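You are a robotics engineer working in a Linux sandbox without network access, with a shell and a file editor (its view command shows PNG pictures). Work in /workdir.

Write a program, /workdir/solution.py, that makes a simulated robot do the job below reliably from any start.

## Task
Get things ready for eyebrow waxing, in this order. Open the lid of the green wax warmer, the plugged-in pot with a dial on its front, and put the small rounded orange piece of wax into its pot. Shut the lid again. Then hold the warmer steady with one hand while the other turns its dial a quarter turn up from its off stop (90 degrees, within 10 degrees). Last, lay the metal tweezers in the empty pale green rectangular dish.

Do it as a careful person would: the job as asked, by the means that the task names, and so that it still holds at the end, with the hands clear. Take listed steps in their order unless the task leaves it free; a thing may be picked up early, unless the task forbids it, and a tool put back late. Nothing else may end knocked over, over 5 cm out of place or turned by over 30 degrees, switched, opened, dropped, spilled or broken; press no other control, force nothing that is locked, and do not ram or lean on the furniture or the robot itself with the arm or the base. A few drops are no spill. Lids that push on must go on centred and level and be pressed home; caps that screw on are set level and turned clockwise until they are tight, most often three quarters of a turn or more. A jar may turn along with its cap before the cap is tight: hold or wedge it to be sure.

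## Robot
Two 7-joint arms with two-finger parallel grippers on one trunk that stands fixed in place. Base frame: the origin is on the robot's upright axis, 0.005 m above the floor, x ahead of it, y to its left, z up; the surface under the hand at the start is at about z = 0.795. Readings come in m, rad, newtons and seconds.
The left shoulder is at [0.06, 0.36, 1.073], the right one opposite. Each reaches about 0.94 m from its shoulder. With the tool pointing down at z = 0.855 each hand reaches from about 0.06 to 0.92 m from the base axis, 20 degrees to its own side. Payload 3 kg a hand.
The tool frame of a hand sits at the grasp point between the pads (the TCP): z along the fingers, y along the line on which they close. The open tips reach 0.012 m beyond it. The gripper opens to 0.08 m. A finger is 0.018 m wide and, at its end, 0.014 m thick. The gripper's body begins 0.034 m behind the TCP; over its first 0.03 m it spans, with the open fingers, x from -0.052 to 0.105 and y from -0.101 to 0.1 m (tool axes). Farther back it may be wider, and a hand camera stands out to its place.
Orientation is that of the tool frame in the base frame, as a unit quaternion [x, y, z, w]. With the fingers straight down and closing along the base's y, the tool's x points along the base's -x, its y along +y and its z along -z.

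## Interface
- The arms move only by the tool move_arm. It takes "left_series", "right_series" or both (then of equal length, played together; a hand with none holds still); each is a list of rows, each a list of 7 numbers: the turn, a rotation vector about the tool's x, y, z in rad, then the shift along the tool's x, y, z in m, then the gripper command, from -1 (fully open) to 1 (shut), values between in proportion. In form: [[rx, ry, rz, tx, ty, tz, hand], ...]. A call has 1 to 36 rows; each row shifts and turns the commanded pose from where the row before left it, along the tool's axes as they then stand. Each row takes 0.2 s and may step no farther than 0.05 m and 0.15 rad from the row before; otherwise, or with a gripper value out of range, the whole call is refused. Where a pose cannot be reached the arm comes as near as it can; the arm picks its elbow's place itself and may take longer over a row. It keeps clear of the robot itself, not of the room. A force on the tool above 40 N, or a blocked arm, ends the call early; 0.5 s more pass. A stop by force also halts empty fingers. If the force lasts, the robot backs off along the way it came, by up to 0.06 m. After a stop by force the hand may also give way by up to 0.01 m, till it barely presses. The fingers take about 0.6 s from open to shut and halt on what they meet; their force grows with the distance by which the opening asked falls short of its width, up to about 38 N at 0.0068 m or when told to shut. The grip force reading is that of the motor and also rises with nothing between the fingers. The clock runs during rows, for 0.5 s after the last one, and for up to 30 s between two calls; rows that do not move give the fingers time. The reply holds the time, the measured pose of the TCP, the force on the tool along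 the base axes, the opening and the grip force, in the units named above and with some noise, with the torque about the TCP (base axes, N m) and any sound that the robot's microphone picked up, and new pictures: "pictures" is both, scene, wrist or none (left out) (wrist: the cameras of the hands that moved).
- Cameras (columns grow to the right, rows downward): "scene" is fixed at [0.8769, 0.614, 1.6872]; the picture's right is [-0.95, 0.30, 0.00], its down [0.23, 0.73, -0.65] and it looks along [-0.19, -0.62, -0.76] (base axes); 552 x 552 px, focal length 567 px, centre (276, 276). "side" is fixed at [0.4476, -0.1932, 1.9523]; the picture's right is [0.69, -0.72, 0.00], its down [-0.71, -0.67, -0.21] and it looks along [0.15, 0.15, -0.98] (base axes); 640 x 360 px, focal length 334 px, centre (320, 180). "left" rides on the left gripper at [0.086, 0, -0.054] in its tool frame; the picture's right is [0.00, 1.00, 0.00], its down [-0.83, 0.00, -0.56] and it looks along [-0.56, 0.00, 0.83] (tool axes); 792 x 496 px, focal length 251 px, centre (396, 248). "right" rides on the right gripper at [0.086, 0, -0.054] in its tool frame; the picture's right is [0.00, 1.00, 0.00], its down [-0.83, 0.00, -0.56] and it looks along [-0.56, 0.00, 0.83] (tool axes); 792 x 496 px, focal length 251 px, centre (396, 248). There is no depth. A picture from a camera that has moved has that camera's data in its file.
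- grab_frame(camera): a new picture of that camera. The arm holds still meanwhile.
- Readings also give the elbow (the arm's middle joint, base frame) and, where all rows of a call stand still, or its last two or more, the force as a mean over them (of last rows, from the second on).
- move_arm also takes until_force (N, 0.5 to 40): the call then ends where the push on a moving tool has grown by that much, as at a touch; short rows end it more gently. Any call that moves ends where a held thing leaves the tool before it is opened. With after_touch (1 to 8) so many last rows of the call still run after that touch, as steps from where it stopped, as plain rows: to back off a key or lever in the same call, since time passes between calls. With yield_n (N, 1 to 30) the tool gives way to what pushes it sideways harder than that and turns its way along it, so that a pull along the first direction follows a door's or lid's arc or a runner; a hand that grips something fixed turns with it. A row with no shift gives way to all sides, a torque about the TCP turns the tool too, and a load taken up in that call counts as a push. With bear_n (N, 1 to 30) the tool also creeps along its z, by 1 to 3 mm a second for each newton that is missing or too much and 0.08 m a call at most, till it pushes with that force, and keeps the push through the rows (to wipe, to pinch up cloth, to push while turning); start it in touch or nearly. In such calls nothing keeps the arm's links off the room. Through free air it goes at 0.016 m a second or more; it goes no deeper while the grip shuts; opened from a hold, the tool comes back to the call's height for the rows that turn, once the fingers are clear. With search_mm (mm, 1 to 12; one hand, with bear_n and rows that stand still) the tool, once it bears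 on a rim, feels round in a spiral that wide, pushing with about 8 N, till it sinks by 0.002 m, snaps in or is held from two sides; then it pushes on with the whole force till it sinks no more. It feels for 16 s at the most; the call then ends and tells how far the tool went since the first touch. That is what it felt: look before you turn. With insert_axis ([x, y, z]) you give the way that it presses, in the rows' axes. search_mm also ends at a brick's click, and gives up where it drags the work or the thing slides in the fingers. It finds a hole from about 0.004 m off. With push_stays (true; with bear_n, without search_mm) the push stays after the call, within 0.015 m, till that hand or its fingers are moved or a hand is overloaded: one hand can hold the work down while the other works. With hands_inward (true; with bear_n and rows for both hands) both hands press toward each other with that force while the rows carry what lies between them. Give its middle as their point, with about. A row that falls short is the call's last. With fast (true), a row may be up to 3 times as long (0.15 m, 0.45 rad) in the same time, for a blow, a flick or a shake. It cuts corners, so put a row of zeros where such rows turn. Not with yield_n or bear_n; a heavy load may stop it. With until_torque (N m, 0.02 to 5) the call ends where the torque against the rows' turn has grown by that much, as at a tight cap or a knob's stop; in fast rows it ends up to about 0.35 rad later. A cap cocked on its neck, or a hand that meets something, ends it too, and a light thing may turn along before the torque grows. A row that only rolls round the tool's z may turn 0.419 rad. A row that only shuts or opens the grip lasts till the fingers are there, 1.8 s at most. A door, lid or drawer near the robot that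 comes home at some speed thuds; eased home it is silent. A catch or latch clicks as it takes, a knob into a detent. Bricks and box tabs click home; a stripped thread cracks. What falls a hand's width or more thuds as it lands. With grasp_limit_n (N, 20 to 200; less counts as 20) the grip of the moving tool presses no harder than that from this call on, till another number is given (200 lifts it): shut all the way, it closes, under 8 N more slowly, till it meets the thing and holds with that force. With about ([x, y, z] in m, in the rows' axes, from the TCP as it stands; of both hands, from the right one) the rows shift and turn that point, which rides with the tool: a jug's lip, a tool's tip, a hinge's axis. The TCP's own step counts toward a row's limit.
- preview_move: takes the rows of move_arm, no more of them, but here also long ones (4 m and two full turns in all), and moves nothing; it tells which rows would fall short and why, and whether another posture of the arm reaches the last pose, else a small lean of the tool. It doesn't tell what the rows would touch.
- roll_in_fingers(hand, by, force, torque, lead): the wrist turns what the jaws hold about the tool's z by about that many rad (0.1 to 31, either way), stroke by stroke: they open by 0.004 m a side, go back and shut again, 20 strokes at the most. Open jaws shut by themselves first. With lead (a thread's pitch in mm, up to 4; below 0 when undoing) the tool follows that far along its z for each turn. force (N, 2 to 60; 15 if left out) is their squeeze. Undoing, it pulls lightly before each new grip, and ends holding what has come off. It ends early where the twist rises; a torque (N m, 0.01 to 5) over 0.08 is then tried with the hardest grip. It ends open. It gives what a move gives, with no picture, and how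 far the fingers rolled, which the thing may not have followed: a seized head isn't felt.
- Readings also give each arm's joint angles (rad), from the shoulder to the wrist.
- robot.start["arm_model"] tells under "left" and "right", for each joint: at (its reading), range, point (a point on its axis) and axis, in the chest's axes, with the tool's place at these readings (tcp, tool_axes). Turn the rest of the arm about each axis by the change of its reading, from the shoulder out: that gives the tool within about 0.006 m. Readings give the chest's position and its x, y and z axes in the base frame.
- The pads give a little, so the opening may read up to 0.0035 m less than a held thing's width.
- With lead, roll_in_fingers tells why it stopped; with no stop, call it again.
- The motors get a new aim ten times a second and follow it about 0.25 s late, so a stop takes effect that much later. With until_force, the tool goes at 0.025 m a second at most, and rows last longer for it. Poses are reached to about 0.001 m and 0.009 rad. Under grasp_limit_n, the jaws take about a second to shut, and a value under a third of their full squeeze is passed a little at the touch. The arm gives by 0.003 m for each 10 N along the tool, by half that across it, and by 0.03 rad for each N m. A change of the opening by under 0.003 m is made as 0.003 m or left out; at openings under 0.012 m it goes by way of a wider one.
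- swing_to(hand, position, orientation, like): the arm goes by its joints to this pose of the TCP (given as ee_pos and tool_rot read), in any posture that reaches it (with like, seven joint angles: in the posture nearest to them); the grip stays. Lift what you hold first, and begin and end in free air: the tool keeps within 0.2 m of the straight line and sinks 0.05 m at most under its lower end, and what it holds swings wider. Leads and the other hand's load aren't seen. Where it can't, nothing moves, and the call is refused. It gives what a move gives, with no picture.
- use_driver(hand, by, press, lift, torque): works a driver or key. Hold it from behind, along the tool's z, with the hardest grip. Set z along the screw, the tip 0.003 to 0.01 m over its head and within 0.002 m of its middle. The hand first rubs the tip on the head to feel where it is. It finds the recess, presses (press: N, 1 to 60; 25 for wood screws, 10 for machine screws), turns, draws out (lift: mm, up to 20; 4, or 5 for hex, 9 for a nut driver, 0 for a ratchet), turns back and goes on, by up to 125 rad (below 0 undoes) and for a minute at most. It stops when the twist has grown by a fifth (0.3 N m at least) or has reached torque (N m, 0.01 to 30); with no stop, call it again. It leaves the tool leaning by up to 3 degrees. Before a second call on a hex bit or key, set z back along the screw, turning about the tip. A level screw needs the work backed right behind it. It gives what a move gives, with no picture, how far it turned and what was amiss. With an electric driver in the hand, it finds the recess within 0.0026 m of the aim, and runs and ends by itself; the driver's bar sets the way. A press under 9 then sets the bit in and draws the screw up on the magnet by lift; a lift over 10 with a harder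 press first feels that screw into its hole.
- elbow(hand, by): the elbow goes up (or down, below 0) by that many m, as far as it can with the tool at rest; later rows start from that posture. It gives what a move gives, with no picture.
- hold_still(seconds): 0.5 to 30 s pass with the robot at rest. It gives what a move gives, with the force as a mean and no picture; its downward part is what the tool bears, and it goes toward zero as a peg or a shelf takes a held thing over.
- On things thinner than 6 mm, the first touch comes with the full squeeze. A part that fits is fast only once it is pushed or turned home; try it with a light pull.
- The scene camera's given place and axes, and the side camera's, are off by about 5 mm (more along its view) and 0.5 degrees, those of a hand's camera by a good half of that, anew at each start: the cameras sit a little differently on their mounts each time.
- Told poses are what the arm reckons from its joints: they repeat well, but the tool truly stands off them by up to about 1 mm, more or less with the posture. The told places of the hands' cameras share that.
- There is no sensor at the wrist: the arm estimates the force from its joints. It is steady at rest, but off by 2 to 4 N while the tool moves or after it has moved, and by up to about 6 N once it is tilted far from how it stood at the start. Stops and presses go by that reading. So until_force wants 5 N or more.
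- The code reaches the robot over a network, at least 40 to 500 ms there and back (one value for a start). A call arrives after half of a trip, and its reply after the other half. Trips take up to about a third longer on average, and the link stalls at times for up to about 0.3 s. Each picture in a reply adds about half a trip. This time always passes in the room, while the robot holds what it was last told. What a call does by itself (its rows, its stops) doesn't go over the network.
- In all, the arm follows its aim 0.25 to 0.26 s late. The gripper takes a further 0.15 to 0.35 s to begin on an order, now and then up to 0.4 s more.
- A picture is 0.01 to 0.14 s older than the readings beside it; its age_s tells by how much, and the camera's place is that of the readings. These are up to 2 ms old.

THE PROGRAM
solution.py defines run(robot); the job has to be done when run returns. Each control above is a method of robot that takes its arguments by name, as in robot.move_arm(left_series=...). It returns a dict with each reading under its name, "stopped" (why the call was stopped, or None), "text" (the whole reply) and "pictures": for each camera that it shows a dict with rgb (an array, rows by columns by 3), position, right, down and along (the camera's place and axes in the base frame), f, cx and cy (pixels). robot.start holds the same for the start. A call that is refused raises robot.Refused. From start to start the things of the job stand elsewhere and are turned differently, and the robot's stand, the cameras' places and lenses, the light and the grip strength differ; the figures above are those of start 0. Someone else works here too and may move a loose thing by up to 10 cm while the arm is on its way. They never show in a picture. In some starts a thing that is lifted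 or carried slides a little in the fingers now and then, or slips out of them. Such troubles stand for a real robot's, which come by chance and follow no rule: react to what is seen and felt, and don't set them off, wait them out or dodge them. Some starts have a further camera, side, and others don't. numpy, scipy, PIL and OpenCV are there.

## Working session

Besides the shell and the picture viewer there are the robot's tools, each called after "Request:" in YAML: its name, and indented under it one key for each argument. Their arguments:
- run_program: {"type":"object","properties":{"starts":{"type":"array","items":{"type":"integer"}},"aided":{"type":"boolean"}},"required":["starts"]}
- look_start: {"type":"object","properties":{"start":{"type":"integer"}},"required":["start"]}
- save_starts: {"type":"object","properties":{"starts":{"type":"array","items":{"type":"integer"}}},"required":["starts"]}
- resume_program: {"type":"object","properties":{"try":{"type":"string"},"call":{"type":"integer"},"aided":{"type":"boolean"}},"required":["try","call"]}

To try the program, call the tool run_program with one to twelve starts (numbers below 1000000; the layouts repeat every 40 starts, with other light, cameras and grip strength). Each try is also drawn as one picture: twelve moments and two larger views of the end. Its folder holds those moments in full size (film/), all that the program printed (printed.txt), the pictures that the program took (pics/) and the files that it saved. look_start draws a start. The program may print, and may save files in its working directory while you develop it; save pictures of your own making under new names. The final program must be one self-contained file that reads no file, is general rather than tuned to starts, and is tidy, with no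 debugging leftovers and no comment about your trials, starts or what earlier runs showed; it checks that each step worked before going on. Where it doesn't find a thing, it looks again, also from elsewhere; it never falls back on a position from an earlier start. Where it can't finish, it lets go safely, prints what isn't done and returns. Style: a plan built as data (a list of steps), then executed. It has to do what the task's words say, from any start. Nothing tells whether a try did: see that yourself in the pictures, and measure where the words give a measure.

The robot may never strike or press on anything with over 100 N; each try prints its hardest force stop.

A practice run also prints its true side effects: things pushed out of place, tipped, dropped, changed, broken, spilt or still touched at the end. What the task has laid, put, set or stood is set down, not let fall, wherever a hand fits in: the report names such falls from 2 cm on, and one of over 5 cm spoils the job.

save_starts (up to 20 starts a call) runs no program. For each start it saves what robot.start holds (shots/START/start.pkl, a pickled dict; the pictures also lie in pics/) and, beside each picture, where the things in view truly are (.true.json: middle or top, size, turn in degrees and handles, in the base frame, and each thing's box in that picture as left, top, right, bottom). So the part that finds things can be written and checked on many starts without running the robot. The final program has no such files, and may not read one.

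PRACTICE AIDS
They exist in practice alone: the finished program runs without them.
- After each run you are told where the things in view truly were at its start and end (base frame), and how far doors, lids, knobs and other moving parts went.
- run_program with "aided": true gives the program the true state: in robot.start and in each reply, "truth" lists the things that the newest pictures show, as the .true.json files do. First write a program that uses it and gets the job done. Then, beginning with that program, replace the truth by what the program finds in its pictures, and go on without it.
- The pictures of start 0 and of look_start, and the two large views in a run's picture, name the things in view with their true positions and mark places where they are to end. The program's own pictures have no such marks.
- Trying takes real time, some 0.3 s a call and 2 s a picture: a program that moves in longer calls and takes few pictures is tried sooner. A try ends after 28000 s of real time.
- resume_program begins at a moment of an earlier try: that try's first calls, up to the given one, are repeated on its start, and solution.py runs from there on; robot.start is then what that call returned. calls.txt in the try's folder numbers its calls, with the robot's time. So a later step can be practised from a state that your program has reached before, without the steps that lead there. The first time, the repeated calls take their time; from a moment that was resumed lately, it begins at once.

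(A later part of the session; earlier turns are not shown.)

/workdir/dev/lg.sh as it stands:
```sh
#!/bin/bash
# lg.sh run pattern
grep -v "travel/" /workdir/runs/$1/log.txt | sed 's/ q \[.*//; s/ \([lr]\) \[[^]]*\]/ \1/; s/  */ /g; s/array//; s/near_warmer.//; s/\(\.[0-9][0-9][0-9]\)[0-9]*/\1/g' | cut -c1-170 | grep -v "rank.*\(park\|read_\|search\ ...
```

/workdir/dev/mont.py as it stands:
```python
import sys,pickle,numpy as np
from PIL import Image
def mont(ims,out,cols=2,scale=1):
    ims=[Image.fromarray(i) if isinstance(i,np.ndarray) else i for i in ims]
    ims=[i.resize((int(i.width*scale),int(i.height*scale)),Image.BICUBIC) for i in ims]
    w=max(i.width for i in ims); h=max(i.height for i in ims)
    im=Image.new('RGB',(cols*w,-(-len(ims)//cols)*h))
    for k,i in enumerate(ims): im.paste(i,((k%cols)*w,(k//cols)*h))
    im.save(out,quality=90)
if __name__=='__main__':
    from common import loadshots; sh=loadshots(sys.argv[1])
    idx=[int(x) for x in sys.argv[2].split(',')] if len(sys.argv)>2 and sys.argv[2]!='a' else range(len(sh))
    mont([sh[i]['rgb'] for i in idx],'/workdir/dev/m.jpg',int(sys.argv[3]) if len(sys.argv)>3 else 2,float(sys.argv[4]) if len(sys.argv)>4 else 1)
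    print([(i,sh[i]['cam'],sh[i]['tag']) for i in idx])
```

```bash
cd /workdir && cat src/g_job.py src/h_plan.py
```

```text
# ---------------------------------------------------------------- the job

Load = namedtuple("Load", "hand shape source")


def tip_drop(tilt):
    """How far the lowest edge of the fingertips lies under the TCP."""
    return TIP * np.cos(np.radians(tilt)) + 0.009 * abs(np.sin(np.radians(tilt)))


def way_down(spot, heading, tilt):
    """From a place with a good view, down till the fingertips stand on a spot."""
    end = (spot + tip_drop(tilt) * Z, aim(heading, tilt))
    return [backed(end, 0.13), *(shifted(end, z * Z) for z in (0.06, 0.024, 0))]


class Job(Mover):
    """The steps. Each one looks before it acts and raises Trouble unless it sees that it worked."""

    def __init__(self, robot):
        super().__init__(robot)
        self.load, self.level_known, self.mistaken, self.handled = None, False, [], set()
        self.survey_shifts = itertools.cycle((0.0, 0.09, -0.04))

    def at(self, point, axes):
        """A tool pose, given in the warmer's frame."""
        return place(self.warmer, point), spin(Z, self.warmer[3]) @ axes

    # ------------------------------------------------------------ looking

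    def survey(self):
        """Finds the warmer and maps what stands around it."""
        aside, views = next(self.survey_shifts), {hand: [] for hand in HANDS}
        for hand in HANDS:
            stations = [(np.array([x, (y + aside) * SIDE[hand], ROUGH_COUNTER + z]), aim(0, 15)) for x, y, z in STATIONS]
            if self.clutter:
                self.park(OTHER[hand])
                self.go([Option(hand, 0, stations)])
            for station in stations:
                self.move(hand, [station], step=0.045)
                views[hand].append(self.look(hand))
        pose, quality = max((find_warmer(seen, ROUGH_COUNTER) for seen in views.values()), key=lambda fit: fit[1])
        if quality < WARMER_LEAST:
            raise Trouble("the wax warmer is not to be seen")
        self.warmer, self.lid, self.level_known = pose, lid_angle(sum(views.values(), []), pose), False
        points = [stereo_points(seen[1], seen[::2], pose[2] - 0.04, pose[2] + 0.35) for seen in views.values()]
        self.clutter = Clutter(np.vstack(points), pose)

    def see_warmer(self, hand):
        """Measures the warmer's pose from where the hand is; gives the view."""
        view = self.look(hand)
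        pose, quality = find_warmer([view], self.warmer[2], self.warmer, self.level_known)
        if quality < WARMER_LEAST:
            raise Lost("the wax warmer is no longer where it was")
        self.warmer = pose
        return view

    def near_warmer(self, options, opening=JAW, touching=CLEAR):
        """Goes to the start of a way at the warmer, following it if it has been moved; gives the view."""
        for _ in range(4):
            before = self.warmer
            view = self.see_warmer(self.go(options(), opening, touching).hand)
            if not has_moved(before, self.warmer):
                return view
        raise Lost("the wax warmer does not stay in its place")

    def read_lid(self, hand):
        """Measures the lid from half to the side, where its angle shows best."""
        self.jaws(hand, JAW)
        view = self.near_warmer(lambda: [
            Option(hand, abs(28 - aside) / 10, [self.at(turn @ [-0.13, 0, 0.21], turn @ aim(0, 32 + max(self.lid, 0) / 8))])
            for aside in (28, 18, 8) for turn in [spin(Z, -aside * SIDE[hand])]])
        self.lid = lid_angle([view], self.warmer)
        return self.lid

    def face_warmer(self, hands):
        """Measures the warmer from low in front of it; gives the view."""
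        def options(among):
            return [Option(hand, 20 * z, [self.at([-0.115, 0.01, z], aim(0, tilt))])
                    for hand in among for z in (0.13, 0.15, 0.17) for tilt in (40, 52)]

        hand = self.prefer(options(hands))
        self.jaws(hand, JAW)
        return self.near_warmer(lambda: options([hand]))

    def read_dial(self):
        angle = dial_angle(self.face_warmer(HANDS), self.warmer)
        if angle is None:
            raise Trouble("the dial's pointer is not to be seen")
        return angle

    def search(self, *shapes):
        """Finds loose things on the counter, looking from other places until they show."""
        found = {shape.name: (None, 0.0) for shape in shapes}
        for x, y, z in LOOKOUTS:
            views = []
            for hand in sorted(HANDS, key=lambda hand: -self.pose(hand)[0][0]):
                self.jaws(hand, JAW)
                self.go([Option(hand, 0, [(np.array([x, y * SIDE[hand], self.warmer[2] + z]), aim())])])
                views.append(self.look(hand))
            for shape in shapes:
                fit = find_shape(shape, views, self.warmer[2], doubted=[spot for name, spot in self.mistaken if name == shape.name])
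                found[shape.name] = max(found[shape.name], fit, key=lambda fit: fit[1])
            if all(found[shape.name][1] > shape.sure for shape in shapes):
                break
        for shape in shapes:
            if found[shape.name][1] < shape.least:
                raise Trouble(f"no {shape.name} to be seen")
        return [found[shape.name][0] for shape in shapes]

    def near_thing(self, shape, pose, options, opening):
        """Brings a hand over a loose thing, following it if it has been moved; gives the way down and its pose."""
        for _ in range(4):
            before, view = pose, self.look(self.go(options(pose, None), opening).hand)
            pose, quality = find_shape(shape, [view], pose[2], pose[:2], (0.18, 0.18))
            if quality < shape.least:
                break
            if not has_moved(before, pose, shape.symmetry):
                return self.go(options(pose, view), opening), pose
        self.mistaken.append((shape.name, before))
        raise Trouble(f"no {shape.name} at the expected place")

    # ------------------------------------------------------------ taking and setting down

    def lower(self, hand, way, onto=False):
        """Goes down a way, gently at the end; with onto, till the fingertips have felt the ground."""
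        self.move(hand, way[:-1], step=0.02)
        self.move(hand, [shifted(way[-1], -0.005 * Z * onto)], step=0.002, until_force=6)
        return np.linalg.norm(self.pose(hand)[0] - way[-1][0])

    def take(self, shape, pose, options, opening, onto=False):
        """Picks a thing up, with a last look from just above it."""
        chosen, pose = self.near_thing(shape, pose, options, opening)
        hand, way = chosen.hand, chosen.way
        self.jaws(hand, opening)
        self.move(hand, way[:-1], step=0.02)
        seen, _ = find_shape(shape, [self.look(hand)], pose[2], pose[:2], (0.08, 0.08))
        if not has_moved(pose, seen, 0) and self.lower(hand, way[-2:], onto) < 0.008:
            self.jaws(hand, 0)
            self.load = Load(hand, shape, chosen)
            self.handled.add(shape.name)
        self.move(hand, way[1:2], step=0.015)
        self.check_load(shape)

    def check_load(self, shape):
        if not self.carries():
            raise Trouble(f"no {shape.name} in the fingers")

    def carries(self):
        if self.load and self.opening(self.load.hand) < self.load.shape.thinnest:
            self.load = None
        return self.load is not None

    def jaws(self, hand, opening):
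        """Leaves alone the fingers that carry something."""
        return self.opening(hand) if self.carries() and self.load.hand == hand else super().jaws(hand, opening)

    def release(self, way, by):
        hand, self.load = self.load.hand, None
        self.jaws(hand, self.opening(hand) + by)
        self.move(hand, way, step=0.015)

    def let_go(self):
        """Sets a carried thing back down where it was taken."""
        if self.carries():
            chosen = self.go([self.load.source._replace(cost=0)], self.opening(self.load.hand))
            self.lower(chosen.hand, chosen.way)
            self.release(chosen.way[1:2], 0.016)

    # ------------------------------------------------------------ lid

    def tab_pose(self, angle, tilts, outward=0.0, deeper=0.0):
        """The pinch on the lid's tab; the tool's tilt runs between two values as the lid opens."""
        point = lid_points(TAB - outward * X, angle)
        return backed(self.at(point, aim(0, np.interp(angle, (0, 90), tilts))), 0.006 - deeper)

    def lid_options(self, goals, hands):
        """Ways to the tab and with it round the hinge, with some reach to spare at the end."""
        options = []
        for hand, (number, goal), *tilts in itertools.product(hands, enumerate(goals), (42, 52), (62, 74, 86)):
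            arc = [self.tab_pose(angle, tilts) for angle in np.linspace(self.lid, goal + 2, 7)]
            cost = 0.3 * number + (abs(tilts[0] - 52) + abs(tilts[1] - 74)) / 100
            options.append(Option(hand, cost, [backed(arc[0], 0.04), *arc], (goal, tilts)))
        return options

    def near_tab(self, hand, goals):
        """Brings the hand before the tab; gives the first goal in reach and the tilts for it."""
        self.jaws(hand, TAB_OPENING)
        return self.go(self.lid_options(goals, [hand]), TAB_OPENING, AT_LID).detail

    def lead_lid(self, hand, goal, tilts, draw=0.0):
        """Pinches the lid's tab and leads it to an angle, drawing the warmer that much nearer."""
        shares, upright = np.linspace(0, 1, 17), self.lid / 90
        # A flattened arc bears down on the light warmer instead of lifting it.
        poses = [self.tab_pose(self.lid + share * (goal - self.lid), tilts, 0.002 * upright - sag, 0.003 * upright)
                 for share, sag in zip(shares, 0.0015 * np.sin(np.pi * shares))]
        pinch, *arc = (shifted(pose, -draw * min(4 * share, 1) * X) for pose, share in zip(poses, shares))
        try:
            if not self.move(hand, [backed(pinch, 0.04), pinch], step=0.005, until_force=8):
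                raise Trouble("the fingers met something on their way to the lid's tab")
            if abs(self.jaws(hand, 0) - TAB_WIDTH) > 0.006:
                raise Trouble("the fingers missed the lid's tab")
            self.lid = max(goal, 0)
            if self.move(hand, arc[:-2], step=0.008):
                self.move(hand, arc[-2:], step=0.0015, until_force=12)
        finally:
            self.jaws(hand, TAB_OPENING)
            self.move(hand, [backed(self.pose(hand), 0.04)], step=0.015)

    def lift_lid(self, hand):
        """Raises the lid by its tab. A warmer that stands too far off to open wide is drawn nearer."""
        self.face_warmer([hand])
        self.level_known = True
        goal, tilts = self.near_tab(hand, LID_GOALS)
        self.lead_lid(hand, LID_RAISED, tilts, 0.004 * max(LID_WIDE - goal, 0))
        if self.read_lid(hand) < LID_RAISED - 10:
            raise Trouble("the lid did not follow the fingers")

    def push_lid(self, hand, goal, tilts):
        """Pushes the raised lid on with shut fingers; a pinch would drag the warmer along."""
        self.jaws(hand, 0)
        arc = [self.tab_pose(angle - PUSH_LAG, tilts, -0.004) for angle in np.linspace(self.lid - 6, goal, 7)]
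        self.move(hand, [backed(arc[0], 0.025), *arc], step=0.005, until_force=12)
        self.lid = goal
        self.move(hand, [backed(self.pose(hand), 0.04)], step=0.015)

    def open_lid(self):
        hand = self.prefer(self.lid_options(LID_GOALS, HANDS), TAB_OPENING, AT_LID)
        if self.read_lid(hand) < LID_RAISED - 10:
            self.lift_lid(hand)
        if self.lid < LID_OPEN:
            self.push_lid(hand, *self.near_tab(hand, LID_GOALS))
            if self.read_lid(hand) < LID_OPEN:
                raise Trouble(f"the lid stands at {self.lid:.0f} degrees")

    def shut_lid(self):
        if self.read_lid(max(HANDS, key=lambda hand: self.pose(hand)[0][0])) <= LID_SHUT:
            return
        hand = self.prefer(self.lid_options([LID_HOME], HANDS), TAB_OPENING, AT_LID)
        self.lead_lid(hand, *self.near_tab(hand, [LID_HOME]))
        if self.read_lid(hand) > LID_SHUT:
            raise Trouble(f"the lid stands at {self.lid:.0f} degrees")

    # ------------------------------------------------------------ wax

    def pot_options(self, hands):
        options = []
        for hand, heading, tilt, z in itertools.product(hands, (0, 12, 24), (14, 22, 30, 38), (0.078, 0.082, 0.086, 0.09)):
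            turn = spin(Z, -heading * SIDE[hand])
            for height in (0.15, 0.2):
                points = turn @ [-0.11, 0, height], [-0.008, 0, z + 0.055], [-0.002, 0, z]
                options.append(Option(hand, 150 * (z - 0.078) + tilt / 100 + 4 * height,
                                      [self.at(point, turn @ aim(0, tilt)) for point in points], (heading, tilt, z)))
        return options

    @staticmethod
    def wax_options(hand, pose, view):
        """Grips from above; with a view, those count less whose fingers would not land on bare counter."""
        options = []
        for heading in range(-180, 180, 30):
            spots = place([*pose[:3], heading], [[x, y, 0.005] for x in (-0.009, 0, 0.009) for y in (-0.04, -0.033, 0.033, 0.04)])
            marks = strength(view.colours(spots) - view.colours(spots, 5.0)).mean() if view else 0
            for tilt in (0, 12, 22, -15, -30):
                grip = (pose[:3] + (0.005 + tip_drop(tilt)) * Z, aim(heading, tilt))
                grip = shifted(grip, -0.005 * grip[1][:, 2] * [1, 1, 0])
                options.append(Option(hand, abs(tilt - 10) / 60 + abs(heading) / 600 + 8 * max(marks - 0.06, 0),
                                      [shifted(grip, z * Z) for z in (0.11, 0.06, 0.03, 0)], (heading, tilt)))
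        return options

    def wax_in_pot(self, hand):
        self.jaws(hand, JAW)
        view = self.near_warmer(lambda: [Option(hand, tilt / 100, [self.at([-0.04, 0, 0.2], aim(-heading * SIDE[hand], tilt))])
                                         for heading in (0, 12, 24) for tilt in (14, 22, 30)])
        pose, quality = find_shape(WAX, [view], self.warmer[2] + POT_FLOOR, self.warmer[:2], (0.06, 0.06))
        return quality > 0.5 and np.linalg.norm(pose[:2] - self.warmer[:2]) < POT_RADIUS

    def load_wax(self):
        if not self.carries():
            if self.lid < LID_OPEN:
                self.open_lid()
            if WAX.name in self.handled and self.wax_in_pot(self.prefer(self.pot_options(HANDS), 2 * WAX_RADIUS, AT_BODY)):
                return
            pose, = self.search(WAX)
            able = [hand for hand in HANDS if self.rank(self.wax_options(hand, pose, None), WAX_OPENING, alone=True)]
            hand = self.prefer(self.pot_options(able), 2 * WAX_RADIUS, AT_BODY)
            self.take(WAX, pose, partial(self.wax_options, hand), WAX_OPENING)
        hand = self.load.hand
        self.near_warmer(lambda: self.pot_options([hand]), 2 * WAX_RADIUS, AT_BODY)
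        way = self.go(self.pot_options([hand]), 2 * WAX_RADIUS, AT_BODY).way
        self.check_load(WAX)
        if self.lower(hand, way) > 0.015:
            self.move(hand, way[1:2])
            raise Trouble("the hand met something on its way into the pot")
        self.release(way[1:2], 0.008)
        if not self.wax_in_pot(hand):
            raise Trouble("the wax is not to be seen in the pot")

    # ------------------------------------------------------------ dial

    def dial_pose(self, tilt, lean):
        """The grip on the dial, camera up, leaning clockwise about the dial's axis."""
        turn, reach = spin(X, lean), PANEL_X - 0.0025 - tip_drop(90 - tilt)
        return self.at(DIAL_FACE * [0, 1, 1] + turn @ [reach, 0, 0.001], turn @ aim(0, tilt, 180))

    def dial_options(self, hand):
        """The low dial leaves the wide hand room only for short strokes between two leans."""
        options = []
        for tilt, (low, high) in itertools.product((30, 34, 39, 45, 52, 60), LEANS):
            middle = self.dial_pose(tilt, (low + high) / 2)
            way = [shifted(middle, spin(Z, self.warmer[3]) @ [-0.11, 0.025 * SIDE[hand], 0.07]), backed(middle, 0.035),
                   self.dial_pose(tilt, low), self.dial_pose(tilt, high)]
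            options.append(Option(hand, 12 / (high - low), way, (tilt, low, high)))
        return options

    def hold_options(self, hand):
        """The warmer is too wide for the jaws, so one pad goes on its lid and one against its side."""
        options, slope = [], np.degrees(np.arcsin((LID_TOP - HOLD_POINT[2]) / JAW))
        places = [side * around for side in (1, -1) for around in range(30, 151, 15)]
        for around, skew, lean, roll in itertools.product(places, (-30, -15, 0, 15, 30), range(-50, 51, 10), (0, 180)):
            turn, axes = spin(Z, around), aim(180 + skew, slope, 90) @ spin(Y, lean)
            pad = [0.009 * np.sign(-axes[2, 0].round(3)), JAW / 2 * np.sign(-axes[2, 1]), TIP]
            touch = self.at(turn @ (HOLD_POINT - axes @ pad), turn @ axes @ spin(Z, roll))
            options.append(Option(hand, (abs(skew) + abs(lean) / 2) / 100, [touch, shifted(touch, 0.045 * Z)], (around, skew, lean, roll)))
        return options

    def share_out(self):
        """The ways of the holding and of the turning hand that leave each other the most room."""
        least, pair = np.inf, None
        for hand in HANDS:
            holds = self.rank(self.hold_options(hand), JAW, AT_BODY, seeds=5)
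            balls = self.arms[hand].balls(np.reshape([hold.postures[0] for hold in holds], (-1, 7)), JAW)
            for turn in self.rank(self.dial_options(OTHER[hand]), DIAL_OPENING, AT_BODY, seeds=20):
                cost = turn.cost + np.array([hold.cost for hold in holds])
                open_to = np.flatnonzero(cost < least)
                if not open_to.size:
                    break
                crowding = np.max([self.arms_crowding(hand, balls[open_to], theirs)
                                   for theirs in self.arms[turn.hand].balls(turn.postures, DIAL_OPENING)], 0)
                cost = cost[open_to] + np.where(crowding < 0.9, 4 * crowding ** 2, np.inf)
                if cost.min() < least:
                    least, pair = cost.min(), (holds[open_to[cost.argmin()]], turn)
        if pair is None:
            raise Cramped("there is no room for both hands at the warmer")
        return pair

    def steady(self, hand, touch, above):
        """Presses one pad on the lid, closes the other against the side, and keeps pressing."""
        self.move(hand, [above, shifted(touch, -0.008 * Z)], step=0.003, until_force=6)
        for opening in (JAW, HOLD_OPENING):
            self.jaws(hand, opening)
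            self.play(hand, np.zeros((8, 6)), bear_n=HOLD_FORCE, push_stays=True, insert_axis=(-Z @ touch[1]).tolist())
        if abs(self.pose(hand)[0][2] - touch[0][2]) > 0.012:
            raise Trouble("the holding hand missed the warmer")

    def twist_dial(self, hand, by):
        self.jaws(hand, JAW)
        before = self.warmer
        self.near_warmer(lambda: self.dial_options(hand), DIAL_OPENING, AT_BODY)
        if has_moved(before, self.warmer):
            raise Trouble("the warmer has left the holding hand")
        self.jaws(hand, DIAL_OPENING)
        chosen = self.go(self.dial_options(hand), DIAL_OPENING, AT_BODY)
        (afar, ahead, *_), (tilt, low, high) = chosen.way, chosen.detail
        count = int(abs(by) / (high - low)) + 1
        stroke = [self.dial_pose(tilt, (low + high) / 2 + share * by / count) for share in np.linspace(-0.5, 0.5, 5)]
        try:
            self.move(hand, [ahead, backed(stroke[0], 0.025)], step=0.02)
            if not self.move(hand, stroke[:1], step=0.004, until_force=8):
                raise Trouble("the fingers met something on their way to the dial")
            for number in range(count):
                if number:
                    self.jaws(hand, DIAL_OPENING)
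                    self.move(hand, stroke[-2::-1])
                if abs(self.jaws(hand, 0) - 2 * DIAL_RADIUS) > 0.006:
                    raise Trouble("the fingers missed the dial")
                self.move(hand, stroke[1:], turn=0.08)
        finally:
            self.jaws(hand, DIAL_OPENING)
            self.move(hand, [backed(self.pose(hand), 0.025), ahead, afar], step=0.02)

    def turn_dial(self):
        missing = DIAL_GOAL - self.read_dial()
        if abs(missing) > DIAL_TOLERANCE:
            self.clear_hands()
            hold, turn = self.share_out()
            self.travel(turn.hand, turn.postures[0])
            self.jaws(hold.hand, JAW)
            self.travel(hold.hand, hold.postures[1])
            try:
                self.steady(hold.hand, *hold.way)
                self.twist_dial(turn.hand, missing)
            finally:
                self.jaws(hold.hand, JAW)
                self.move(hold.hand, [shifted(backed(self.pose(hold.hand), 0.012), 0.004 * Z), backed(hold.way[1], 0.012)], step=0.005)
            self.park(hold.hand)
            missing = DIAL_GOAL - self.read_dial()
        if abs(missing) > DIAL_TOLERANCE:
            raise Trouble(f"the dial stands at {DIAL_GOAL - missing:.0f} degrees")

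    # ------------------------------------------------------------ tweezers

    @staticmethod
    def tweezers_options(hand, pose, view=None):
        """Upright grips, best at the widest part: a leaning pad would squeeze the wedge shape out."""
        options = []
        for along, sense, skew in itertools.product((TWEEZERS_BELLY, 0.0, -TWEEZERS_BELLY), (1, -1), SKEWS):
            way = way_down(place(pose, along * X), pose[3] + bearing(sense * X) + skew, 0)
            options.append(Option(hand, 30 * (TWEEZERS_BELLY - along) + abs(skew) / 25, way, along * sense))
        return options

    @staticmethod
    def dish_options(hand, ahead, pose, view=None):
        """Ways into the dish for a hand that holds the tweezers so far ahead of their middle."""
        options = []
        for sense, skew, tilt in itertools.product((1, -1), SKEWS, (0, 12, -12, -24)):
            heading = pose[3] + bearing(sense * X) + skew
            way = way_down(place([*pose[:3], heading], [ahead, 0, DISH_FLOOR]), heading, tilt)
            options.append(Option(hand, abs(tilt) / 8 + abs(skew) / 40, way))
        return options

    def lay_tweezers(self):
        if self.carries():
            dish, = self.search(DISH)
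        else:
            dish, pose = self.search(DISH, TWEEZERS)
            takes = [best for hand in HANDS for best in self.rank(self.tweezers_options(hand, pose), TWEEZERS_OPENING, alone=True)[:1]]
            hand = self.prefer([lay._replace(cost=lay.cost + take.cost) for take in takes
                                for lay in self.dish_options(take.hand, take.detail, dish)], TWEEZERS_OPENING)
            self.take(TWEEZERS, pose, partial(self.tweezers_options, hand), TWEEZERS_OPENING, onto=True)
        hand = self.load.hand
        way = self.near_thing(DISH, dish, partial(self.dish_options, hand, self.load.source.detail), TWEEZERS_OPENING)[0].way
        self.check_load(TWEEZERS)
        if self.lower(hand, way, onto=True) > 0.012:
            self.move(hand, way[1:2])
            raise Trouble("the hand met something on its way into the dish")
        self.release(way[1::-1], 0.012)
        self.jaws(hand, JAW)
        view = self.look(hand)
        dish, _ = find_shape(DISH, [view], dish[2], way[-1][0][:2], (0.12, 0.12))
        pose, quality = find_shape(TWEEZERS, [view], dish[2] + DISH_FLOOR, dish[:2], (0.07, 0.07))
        ends = (place(pose, TWEEZERS.outline) - dish[:3]) @ spin(Z, dish[3])
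        if quality < TWEEZERS.least - 0.1 or (np.abs(ends[:, :2]) + 0.004 > [DISH_LENGTH / 2, DISH_WIDTH / 2]).any():
            raise Trouble("the tweezers are not to be seen in the dish")


# ---------------------------------------------------------------- the plan

Step = namedtuple("Step", "name action tries")

PLAN = [
    Step("find the wax warmer", Job.survey, 3),
    Step("open the warmer's lid", Job.open_lid, 4),
    Step("put the wax into the pot", Job.load_wax, 6),
    Step("shut the lid", Job.shut_lid, 4),
    Step("hold the warmer and turn its dial a quarter turn", Job.turn_dial, 4),
    Step("see that the lid has stayed shut", Job.shut_lid, 3),
    Step("lay the tweezers in the dish", Job.lay_tweezers, 6),
    Step("take the hands away", Job.clear_hands, 2),
]
GIVING_UP = [Step("set down what is held", Job.let_go, 2), PLAN[-1]]


def attempt(job, step):
    """Tries a step until it has worked or its tries are used up."""
    lost = False
    for number in range(step.tries):
        try:
            if number:
                job.call("hold_still", seconds=1.0)
            if lost:
                job.survey()
                lost = False
            step.action(job)
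            return True
        except (Trouble, job.robot.Refused) as trouble:
            print(f"{step.name}: {trouble}")
            lost = lost or isinstance(trouble, Lost) or (isinstance(trouble, Cramped) and number > 0)
    return False


def run(robot):
    job = Job(robot)
    for number, step in enumerate(PLAN):
        if not attempt(job, step):
            for last in GIVING_UP if job.clutter else []:
                attempt(job, last)
            print("Not done: " + "; ".join(left.name for left in PLAN[number:]))
            return
    print("Done.")
```

```bash
cd /workdir && dev/lg.sh 023_start26 "load_wax|find_shape" | cut -c1-260 | head -120; cat runs/023_start26/printed.txt | tail -30
```

```text
44 pic 10 right load_wax/search TRUE W [ 0.839 -0.046 0.805 -1.922] lid 93.5 dial 0.0
46 pic 11 left load_wax/search TRUE W [ 0.839 -0.046 0.805 -1.922] lid 93.5 dial 0.0
 find_shape wax (([0.563, 0.014, 0.804, 0. ]), 0.975) 0.1s
 rank load_wax 60 278 left cost 0.38 (0, 12) crowd [0. 0. 0. 0. 0.]
 rank load_wax 60 296 right cost 0.40 (0, 12) crowd [0. 0. 0. 0. 0.]
 rank load_wax/prefer/best 192 853 right cost 1.11 (24, 14, 0.078) crowd [0. 0.08 0. 0. ]
 rank load_wax/take/near_thing/go/best 60 296 right cost 0.40 (0, 12) crowd [0. 0. 0. 0. 0.]
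49 pic 12 right load_wax/take/near_thing TRUE W [ 0.839 -0.046 0.805 -1.922] lid 93.5 dial 0.0
 find_shape wax (([0.562, 0.015, 0.804, 0. ]), 0.969) 0.0s
 rank load_wax/take/near_thing/go/best 60 292 right cost 0.11 (0, 12) crowd [0. 0. 0. 0. 0.]
50 89.0 load_wax/take/jaws/jaws r [-280.3 49.1 128.7] F [-0.5 -1.6 0.5] w 0.051
51 90.7 load_wax/take/move r [-281.1 50.4 48. ] F [-0.6 0. 2.4] w 0.051
52 pic 13 right load_wax/take TRUE W [ 0.839 -0.046 0.805 -1.922] lid 93.5 dial 0.0
 find_shape wax (([0.563, 0.015, 0.804, 0. ]), 0.973) 0.0s
53 91.7 load_wax/take/lower/move r [-281.6 50.6 49.6] F [-0.9 0. 0.9] w 0.051
54 95.4 load_wax/take/lower/move r [-281.7 50.3 18.6] F [-1.3 -0.8 2.3] w 0.051
55 97.8 load_wax/take/jaws/jaws r [-281.6 50.4 18.4] F [-0.8 -0.7 1.4] w 0.029
56 99.4 load_wax/take/move r [-281.5 50.4 78.1] F [ 0.7 0.5 -1.1] w 0.029
 rank load_wax/go/best 96 568 right cost 1.02 (0, 14, 0.078) crowd [0. 0. 0. 0.]
58 102.0 load_wax/go/_travel r [-281.3 50.8 138.7] F [-1.2 0.2 -1.8] w 0.039 heard: thud
59 104.4 load_wax/go/_travel r [-281.3 50.7 138.7] F [-1.1 0. -1.7] w 0.0
 rank load_wax/prefer/best 192 853 right cost 1.01 (0, 14, 0.078) crowd [0. 0. 0. 0.]
61 108.1 load_wax/wax_in_pot/jaws/jaws r [-281.4 50.8 138.7] F [-1.1 0. -1.8] w 0.079
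 rank load_wax/wax_in_pot/go/best 9 195 right cost 0.44 None crowd [0. 0. 0. 0. 0.]
63 pic 14 right load_wax/wax_in_pot/see_warmer TRUE W [ 0.839 -0.046 0.805 -1.922] lid 93.5 dial 0.0
 find_shape wax (([ 0.828, -0.141, 0.86 , 0. ]), 0.452) 0.0s
66 pic 15 right load_wax/search TRUE W [ 0.839 -0.046 0.805 -1.922] lid 93.5 dial 0.0
68 pic 16 left load_wax/search TRUE W [ 0.839 -0.046 0.805 -1.922] lid 93.5 dial 0.0
 find_shape wax (([ 0.52 , -0.038, 0.804, 0. ]), 0.814) 0.1s
 rank load_wax 60 272 left cost 0.39 (0, 12) crowd [0. 0. 0. 0. 0.19]
 rank load_wax 60 287 right cost 0.38 (0, 12) crowd [0. 0. 0. 0. 0.]
 rank load_wax/prefer/best 192 873 right cost 1.11 (12, 14, 0.078) crowd [0. 0.06 0. 0. ]
 rank load_wax/take/near_thing/go/best 60 287 right cost 0.38 (0, 12) crowd [0. 0. 0. 0. 0.]
71 pic 17 right load_wax/take/near_thing TRUE W [ 0.839 -0.046 0.805 -1.922] lid 93.5 dial 0.0
 find_shape wax (([ 0.52 , -0.038, 0.804, 0. ]), 0.910) 0.0s
 rank load_wax/take/near_thing/go/best 60 289 right cost 0.11 (0, 12) crowd [0. 0. 0. 0. 0.]
72 125.2 load_wax/take/jaws/jaws r [-320. -2.3 128.7] F [-1.1 -0.8 0.4] w 0.051
73 127.0 load_wax/take/move r [-320. -2.1 48.5] F [-0.3 -0.7 2.3] w 0.051
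74 pic 18 right load_wax/take TRUE W [ 0.839 -0.046 0.805 -1.922] lid 93.5 dial 0.0
 find_shape wax (([ 0.527, -0.038, 0.804, 0. ]), 0.858) 0.0s
75 127.9 load_wax/take/lower/move r [-320.5 -2.1 48.4] F [ 0. -0.6 2.3] w 0.051
76 131.5 load_wax/take/lower/move r [-320.2 -2.2 19.9] F [-0.4 -0.5 2.8] w 0.051
77 133.7 load_wax/take/jaws/jaws r [-320.3 -2.4 19.9] F [-0.1 -1.3 2.2] w 0.033
78 135.0 load_wax/take/move r [-320.4 -2.1 77.6] F [-0.8 -0.2 -0.3] w 0.033
 rank load_wax/go/best 96 567 right cost 1.05 (0, 14, 0.078) crowd [0. 0. 0. 0.]
80 138.5 load_wax/go/_travel r [-110.1 -0.4 150.2] F [-1.3 -0.2 1. ] w 0.043 heard: thud
81 140.8 load_wax/go/_travel r [-110. -0.4 150.2] F [-1.3 -0.2 0.9] w 0.0
 rank load_wax/prefer/best 192 874 right cost 0.81 (0, 14, 0.078) crowd [0. 0. 0. 0.]
83 144.5 load_wax/wax_in_pot/jaws/jaws r [-110. -0.5 150.2] F [-1.2 -0.1 0.9] w 0.079
 rank load_wax/wax_in_pot/go/best 9 195 right cost 0.42 None crowd [0. 0. 0. 0. 0.]
85 pic 19 right load_wax/wax_in_pot/see_warmer TRUE W [ 0.839 -0.046 0.805 -1.922] lid 93.5 dial 0.0
 find_shape wax (([ 0.826, -0.139, 0.86 , 0. ]), 0.454) 0.0s
88 pic 20 right load_wax/search TRUE W [ 0.839 -0.046 0.805 -1.922] lid 93.5 dial 0.0
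90 pic 21 left load_wax/search TRUE W [ 0.839 -0.046 0.805 -1.922] lid 93.5 dial 0.0
 find_shape wax (([ 0.544, -0.167, 0.804, 0. ]), 0.904) 0.1s
 rank load_wax 60 22 left cost 2.19 (30, 22) crowd [0. 0.86 0. 0. 1.94]
 rank load_wax 60 21 right cost 2.11 (30, 22) crowd [0. 0.86 0. 0. 0. ]
 rank load_wax/prefer/best 192 887 right cost 1.10 (12, 14, 0.078) crowd [0. 0.05 0. 0. ]
 rank load_wax/take/near_thing/go/best 60 21 right cost 2.11 (30, 22) crowd [0. 0.86 0. 0. 0. ]
93 pic 22 right load_wax/take/near_thing TRUE W [ 0.839 -0.046 0.805 -1.922] lid 93.5 dial 0.0
 find_shape wax (([ 0.546, -0.164, 0.804, 0. ]), 0.943) 0.0s
 rank load_wax/take/near_thing/go/best 60 33 right cost 2.20 (30, 22) crowd [0. 0.97 0. 0. 0. ]
95 160.8 load_wax/take/jaws/jaws r [-290.5 -129.3 129.6] F [-0.8 -1.1 0.6] w 0.051
96 162.6 load_wax/take/move r [-290.6 -128.6 49.4] F [-1.1 -1.1 0.8] w 0.051
97 pic 23 right load_wax/take TRUE W [ 0.839 -0.046 0.805 -1.922] lid 93.5 dial 0.0
 find_shape wax (([ 0.563, -0.154, 0.804, 0. ]), 0.829) 0.0s
98 163.9 load_wax/take/move r [-290.7 -129.2 79. ] F [-0.4 0.4 -0.2] w 0.051
 rank load_wax/prefer/best 192 887 right cost 1.09 (24, 14, 0.078) crowd [0. 0.06 0. 0. ]
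100 167.2 load_wax/wax_in_pot/jaws/jaws r [-290.9 -129.1 79. ] F [-0.4 0.4 0.1] w 0.079
 rank load_wax/wax_in_pot/go/best 9 195 right cost 0.55 None crowd [0. 0. 0. 0. 0.]
104 pic 24 right load_wax/wax_in_pot/see_warmer TRUE W [ 0.839 -0.046 0.805 -1.922] lid 93.5 dial 0.0
 find_shape wax (([ 0.821, -0.051, 0.86 , 0. ]), 0.082) 0.0s
107 pic 25 right load_wax/search TRUE W [ 0.839 -0.046 0.805 -1.922] lid 93.5 dial 0.0
109 pic 26 left load_wax/search TRUE W [ 0.839 -0.046 0.805 -1.922] lid 93.5 dial 0.0
 find_shape wax (([ 0.544, -0.167, 0.804, 0. ]), 0.907) 0.1s
 rank load_wax 60 22 left cost 2.19 (30, 22) crowd [0. 0.86 0. 0. 1.95]
 rank load_wax 60 20 right cost 2.11 (30, 22) crowd [0. 0.86 0. 0. 0. ]
 rank load_wax/prefer/best 192 865 right cost 1.11 (24, 14, 0.078) crowd [0. 0.07 0. 0. ]
 rank load_wax/take/near_thing/go/best 60 20 right cost 2.11 (30, 22) crowd [0. 0.86 0. 0. 0. ]
112 pic 27 right load_wax/take/near_thing TRUE W [ 0.839 -0.046 0.805 -1.922] lid 93.5 dial 0.0
 find_shape wax (([ 0.546, -0.164, 0.804, 0. ]), 0.946) 0.0s
 rank load_wax/take/near_thing/go/best 60 34 right cost 2.20 (30, 22) crowd [0. 0.97 0. 0. 0. ]
113 185.6 load_wax/take/jaws/jaws r [-292.8 -131.4 129.6] F [-0.7 -1. 0.3] w 0.051
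114 187.4 load_wax/take/move r [-290.5 -128. 49.2] F [-1.2 -0.5 2.2] w 0.051
115 pic 28 right load_wax/take TRUE W [ 0.839 -0.046 0.805 -1.922] lid 93.5 dial 0.0
 find_shape wax (([ 0.563, -0.154, 0.804, 0. ]), 0.828) 0.0s
116 188.7 load_wax/take/move r [-291.2 -128.1 79.2] F [ 0.9 -1.9 -0.6] w 0.051
 rank load_wax/prefer/best 192 865 right cost 1.09 (24, 14, 0.078) crowd [0. 0.07 0. 0. ]
118 192.0 load_wax/wax_in_pot/jaws/jaws r [-291.3 -127.7 79.5] F [ 0.5 -1.5 -0.2] w 0.079
 rank load_wax/wax_in_pot/go/best 9 195 right cost 0.55 None crowd [0. 0. 0. 0. 0.]
122 pic 29 right load_wax/wax_in_pot/see_warmer TRUE W [ 0.839 -0.046 0.805 -1.922] lid 93.5 dial 0.0
 find_shape wax (([0.843, 0.008, 0.86 , 0. ]), 0.092) 0.0s
125 pic 30 right load_wax/search TRUE W [ 0.839 -0.046 0.805 -1.922] lid 93.5 dial 0.0
127 pic 31 left load_wax/search TRUE W [ 0.839 -0.046 0.805 -1.922] lid 93.5 dial 0.0
 find_shape wax (([ 0.544, -0.167, 0.804, 0. ]), 0.901) 0.1s
 rank load_wax 60 22 left cost 2.19 (30, 22) crowd [0. 0.86 0. 0. 1.94]
 rank load_wax 60 21 right cost 2.11 (30, 22) crowd [0. 0.86 0. 0. 0. ]
 rank load_wax/prefer/best 192 865 right cost 1.11 (24, 14, 0.078) crowd [0. 0.07 0. 0. ]
 rank load_wax/take/near_thing/go/best 60 21 right cost 2.11 (30, 22) crowd [0. 0.86 0. 0. 0. ]
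130 pic 32 right load_wax/take/near_thing TRUE W [ 0.839 -0.046 0.805 -1.922] lid 93.5 dial 0.0
 find_shape wax (([ 0.546, -0.164, 0.804, 0. ]), 0.941) 0.0s
 rank load_wax/take/near_thing/go/best 60 34 right cost 2.20 (30, 22) crowd [0. 0.97 0. 0. 0. ]
131 210.3 load_wax/take/jaws/jaws r [-292.5 -131.5 129.8] F [-1.3 -1.1 2. ] w 0.051
132 212.1 load_wax/take/move r [-291.3 -128.3 49.3] F [-0.1 -0.3 2.3] w 0.051
133 pic 33 right load_wax/take TRUE W [ 0.839 -0.046 0.805 -1.922] lid 93.5 dial 0.0
 find_shape wax (([ 0.563, -0.154, 0.804, 0. ]), 0.831) 0.0s
134 213.4 load_wax/take/move r [-289.9 -128.5 79.4] F [-0.1 -1. 0. ] w 0.051
 rank load_wax/prefer/best 192 865 right cost 1.09 (24, 14, 0.078) crowd [0. 0.07 0. 0. ]
136 216.6 load_wax/wax_in_pot/jaws/jaws r [-289.9 -128.5 79.3] F [-0.1 -1. 0.1] w 0.079
 rank load_wax/wax_in_pot/go/best 9 195 right cost 0.55 None crowd [0. 0. 0. 0. 0.]
140 pic 34 right load_wax/wax_in_pot/see_warmer TRUE W [ 0.839 -0.046 0.805 -1.922] lid 93.5 dial 0.0
 find_shape wax (([ 0.819, -0.051, 0.86 , 0. ]), 0.075) 0.0s
143 pic 35 right load_wax/search TRUE W [ 0.839 -0.046 0.805 -1.922] lid 93.5 dial 0.0
145 pic 36 left load_wax/search TRUE W [ 0.839 -0.046 0.805 -1.922] lid 93.5 dial 0.0
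 find_shape wax (([ 0.544, -0.167, 0.804, 0. ]), 0.903) 0.1s
 rank load_wax 60 22 left cost 2.19 (30, 22) crowd [0. 0.86 0. 0. 1.94]
 rank load_wax 60 21 right cost 2.11 (30, 22) crowd [0. 0.86 0. 0. 0. ]
 rank load_wax/prefer/best 192 865 right cost 1.11 (24, 14, 0.078) crowd [0. 0.08 0. 0. ]
 rank load_wax/take/near_thing/go/best 60 21 right cost 2.11 (30, 22) crowd [0. 0.86 0. 0. 0. ]
148 pic 37 right load_wax/take/near_thing TRUE W [ 0.839 -0.046 0.805 -1.922] lid 93.5 dial 0.0
put the wax into the pot: injected drop
put the wax into the pot: injected drop
put the wax into the pot: no wax in the fingers
put the wax into the pot: no wax in the fingers
put the wax into the pot: no wax in the fingers
put the wax into the pot: no wax in the fingers
Not done: put the wax into the pot; lay the tweezers in the dish; take the hands away
```

```bash
cd /workdir/dev && python mont.py ../runs/023_start26 22,23 2 1 && cat ../src/d_things.py
```

```text
[(22, 'right', 'load_wax/take/near_thing'), (23, 'right', 'load_wax/take')]

# ---------------------------------------------------------------- finding the loose things

Shape = namedtuple("Shape", "name outline line margin level symmetry feature least sure thinnest")


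def orange(plan, pitch, usual):
    reddish = np.clip((plan[..., 1] - max(usual[1], 0.1)) / 0.08 + 0.25, 0, 1)
    return np.clip((plan[..., 2] - usual[2]) / 0.6, 0, 1) * reddish


def thin_marks(plan, pitch, usual):
    coarse = np.uint8(np.clip((plan - usual) * 80 + 128.5, 0, 255))
    ground = (cv2.medianBlur(coarse, int(0.012 / pitch) * 2 + 1) - np.float32(128)) / 80 + usual
    return cv2.GaussianBlur(soft(strength(plan - ground) ** 1.5, 0.12), (0, 0), 0.0009 / pitch)


def bright_lines(plan, pitch, usual):
    fine, coarse = (cv2.GaussianBlur(plan[..., 0], (0, 0), blur / pitch) for blur in (0.0013, 0.003))
    return soft(fine - coarse, 0.06)


def rounded_box(length, width, radius, z):
    arc = ring([0, 0, z], radius, X, Y, 16)
    corners = [arc[(4 * k + np.arange(5)) % 16] + [x * (length / 2 - radius), y * (width / 2 - radius), 0]
               for k, (x, y) in enumerate(((1, 1), (-1, 1), (-1, -1), (1, -1)))]
    return np.vstack(corners + [corners[0][:1]])


WAX = Shape("wax", np.vstack([ring([0, 0, z], WAX_RADIUS, X, Y) for z in (0.003, WAX_HEIGHT - 0.003)]),
            None, 0.010, WAX_HEIGHT / 2, 0, orange, 0.7, 0.8, 0.01)
TWEEZERS = Shape("tweezers", np.array([[45, 6, 3], [21, 8, 3], [-45, 0, 3], [21, -8, 3], [45, -6, 3]]) / 1000,
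                 0.0042, 0.011, 0.003, 360, thin_marks, 0.62, 0.72, 0.002)
DISH = Shape("dish", rounded_box(DISH_LENGTH - 0.0035, DISH_WIDTH - 0.0035, 0.010, DISH_HEIGHT - 0.001),
             0.0036, 0.006, DISH_HEIGHT - 0.001, 180, bright_lines, 0.45, 0.58, None)


def stencil(shape, turn, pitch, eye):
    """How a shape shows in a plan of its level seen from eye, and the surroundings that count."""
    points = place([0, 0, 0, turn], shape.outline)
    flat = eye[:2] + (points - eye)[:, :2] * (eye[2] - shape.level) / (eye[2] - points[:, 2:])
    half, fine = int((np.abs(flat).max() + shape.margin) / pitch) + 2, 4
    spots = np.int32(np.round((flat[:, ::-1] / pitch + half + 0.5) * fine - 0.5))
    figure, window = np.zeros((2, (2 * half + 1) * fine, (2 * half + 1) * fine), np.float32)
    hull = cv2.convexHull(spots)
    if shape.line:
        cv2.polylines(figure, [spots], False, 1, round(shape.line / pitch * fine))
    else:
        cv2.fillConvexPoly(figure, hull, 1)
    figure = cv2.GaussianBlur(figure, (0, 0), 0.001 / pitch * fine)
    cv2.fillConvexPoly(window, hull, 1)
    cv2.polylines(window, [hull], True, 1, round(2 * shape.margin / pitch * fine))
    return [cv2.resize(image, (2 * half + 1,) * 2, interpolation=cv2.INTER_AREA) for image in (figure, window)]


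def match(shape, views, floor, centre, reach, pitch, turns, eye):
    """Correlates a shape with a plan made from views; gives the grid, scores and best turns."""
    grid = level_grid(centre, reach, pitch, floor + shape.level)
    image, total = 0.0, 1e-9
    for view in views:
        seen = cv2.erode(view.sees(grid), np.ones((5, 5)))
        weight = seen / np.linalg.norm(grid - view.position, axis=2) ** 6
        usual = np.median(view.blurs[0][::8, ::8][view.free[::8, ::8] > 0], 0)
        image, total = image + weight * shape.feature(view.colours(grid, 0.6), pitch, usual), total + weight
    image, scores = np.float32(image / total), []
    for turn in turns:
        figure, window = stencil(shape, turn, pitch, eye)
        if shape.feature is bright_lines:
            figure = bright_lines(0.3 * figure[..., None], pitch, None)
        window /= window.sum()
        figure -= (figure * window).sum()
        mean, square, product = (cv2.filter2D(a, -1, b, borderType=cv2.BORDER_CONSTANT)
                                 for a, b in ((image, window), (image ** 2, window), (image, figure * window)))
        scores.append(product / np.sqrt((square - mean ** 2 + 0.08 ** 2) * (figure ** 2 * window).sum()))
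    return grid.reshape(-1, 3), np.max(scores, 0), np.asarray(turns)[np.argmax(scores, 0)].ravel()


def find_shape(shape, views, floor, centre=(0.55, 0.0), reach=(0.36, 0.68), doubted=()):
    """The best pose (x, y, z, yaw) of a shape that lies on a floor, and its score from 0 to 1."""
    turns = np.arange(0, shape.symmetry or 1, shape.symmetry / 45 or 1)
    grid, scores, turned = match(shape, views, floor, centre, reach, 0.002, turns, 9 * Z)
    fits = []
    for i in peaks(scores, 15, 3):
        outline = place([*grid[i, :2], floor, turned[i]], shape.outline)
        view = max(views, key=lambda v: v.sees(outline).mean() ** 3 / np.linalg.norm(v.position - grid[i]))
        span = np.abs(shape.outline).max() + 0.045
        turns = turned[i] + np.arange(-6, 6.1, 1.5) if shape.symmetry else [0]
        spots, score, turn = match(shape, [view], floor, grid[i, :2], (span, span), 0.001, turns,
                                   view.position - [*grid[i, :2], floor])
        best = score.argmax()
        doubt = 0.1 * sum(np.linalg.norm(spot[:2] - spots[best, :2]) < 0.015 for spot in doubted)
        fits.append((np.array([*spots[best, :2], floor, turn[best]]), float(score.max() - doubt)))
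    return max(fits, key=lambda fit: fit[1])
```

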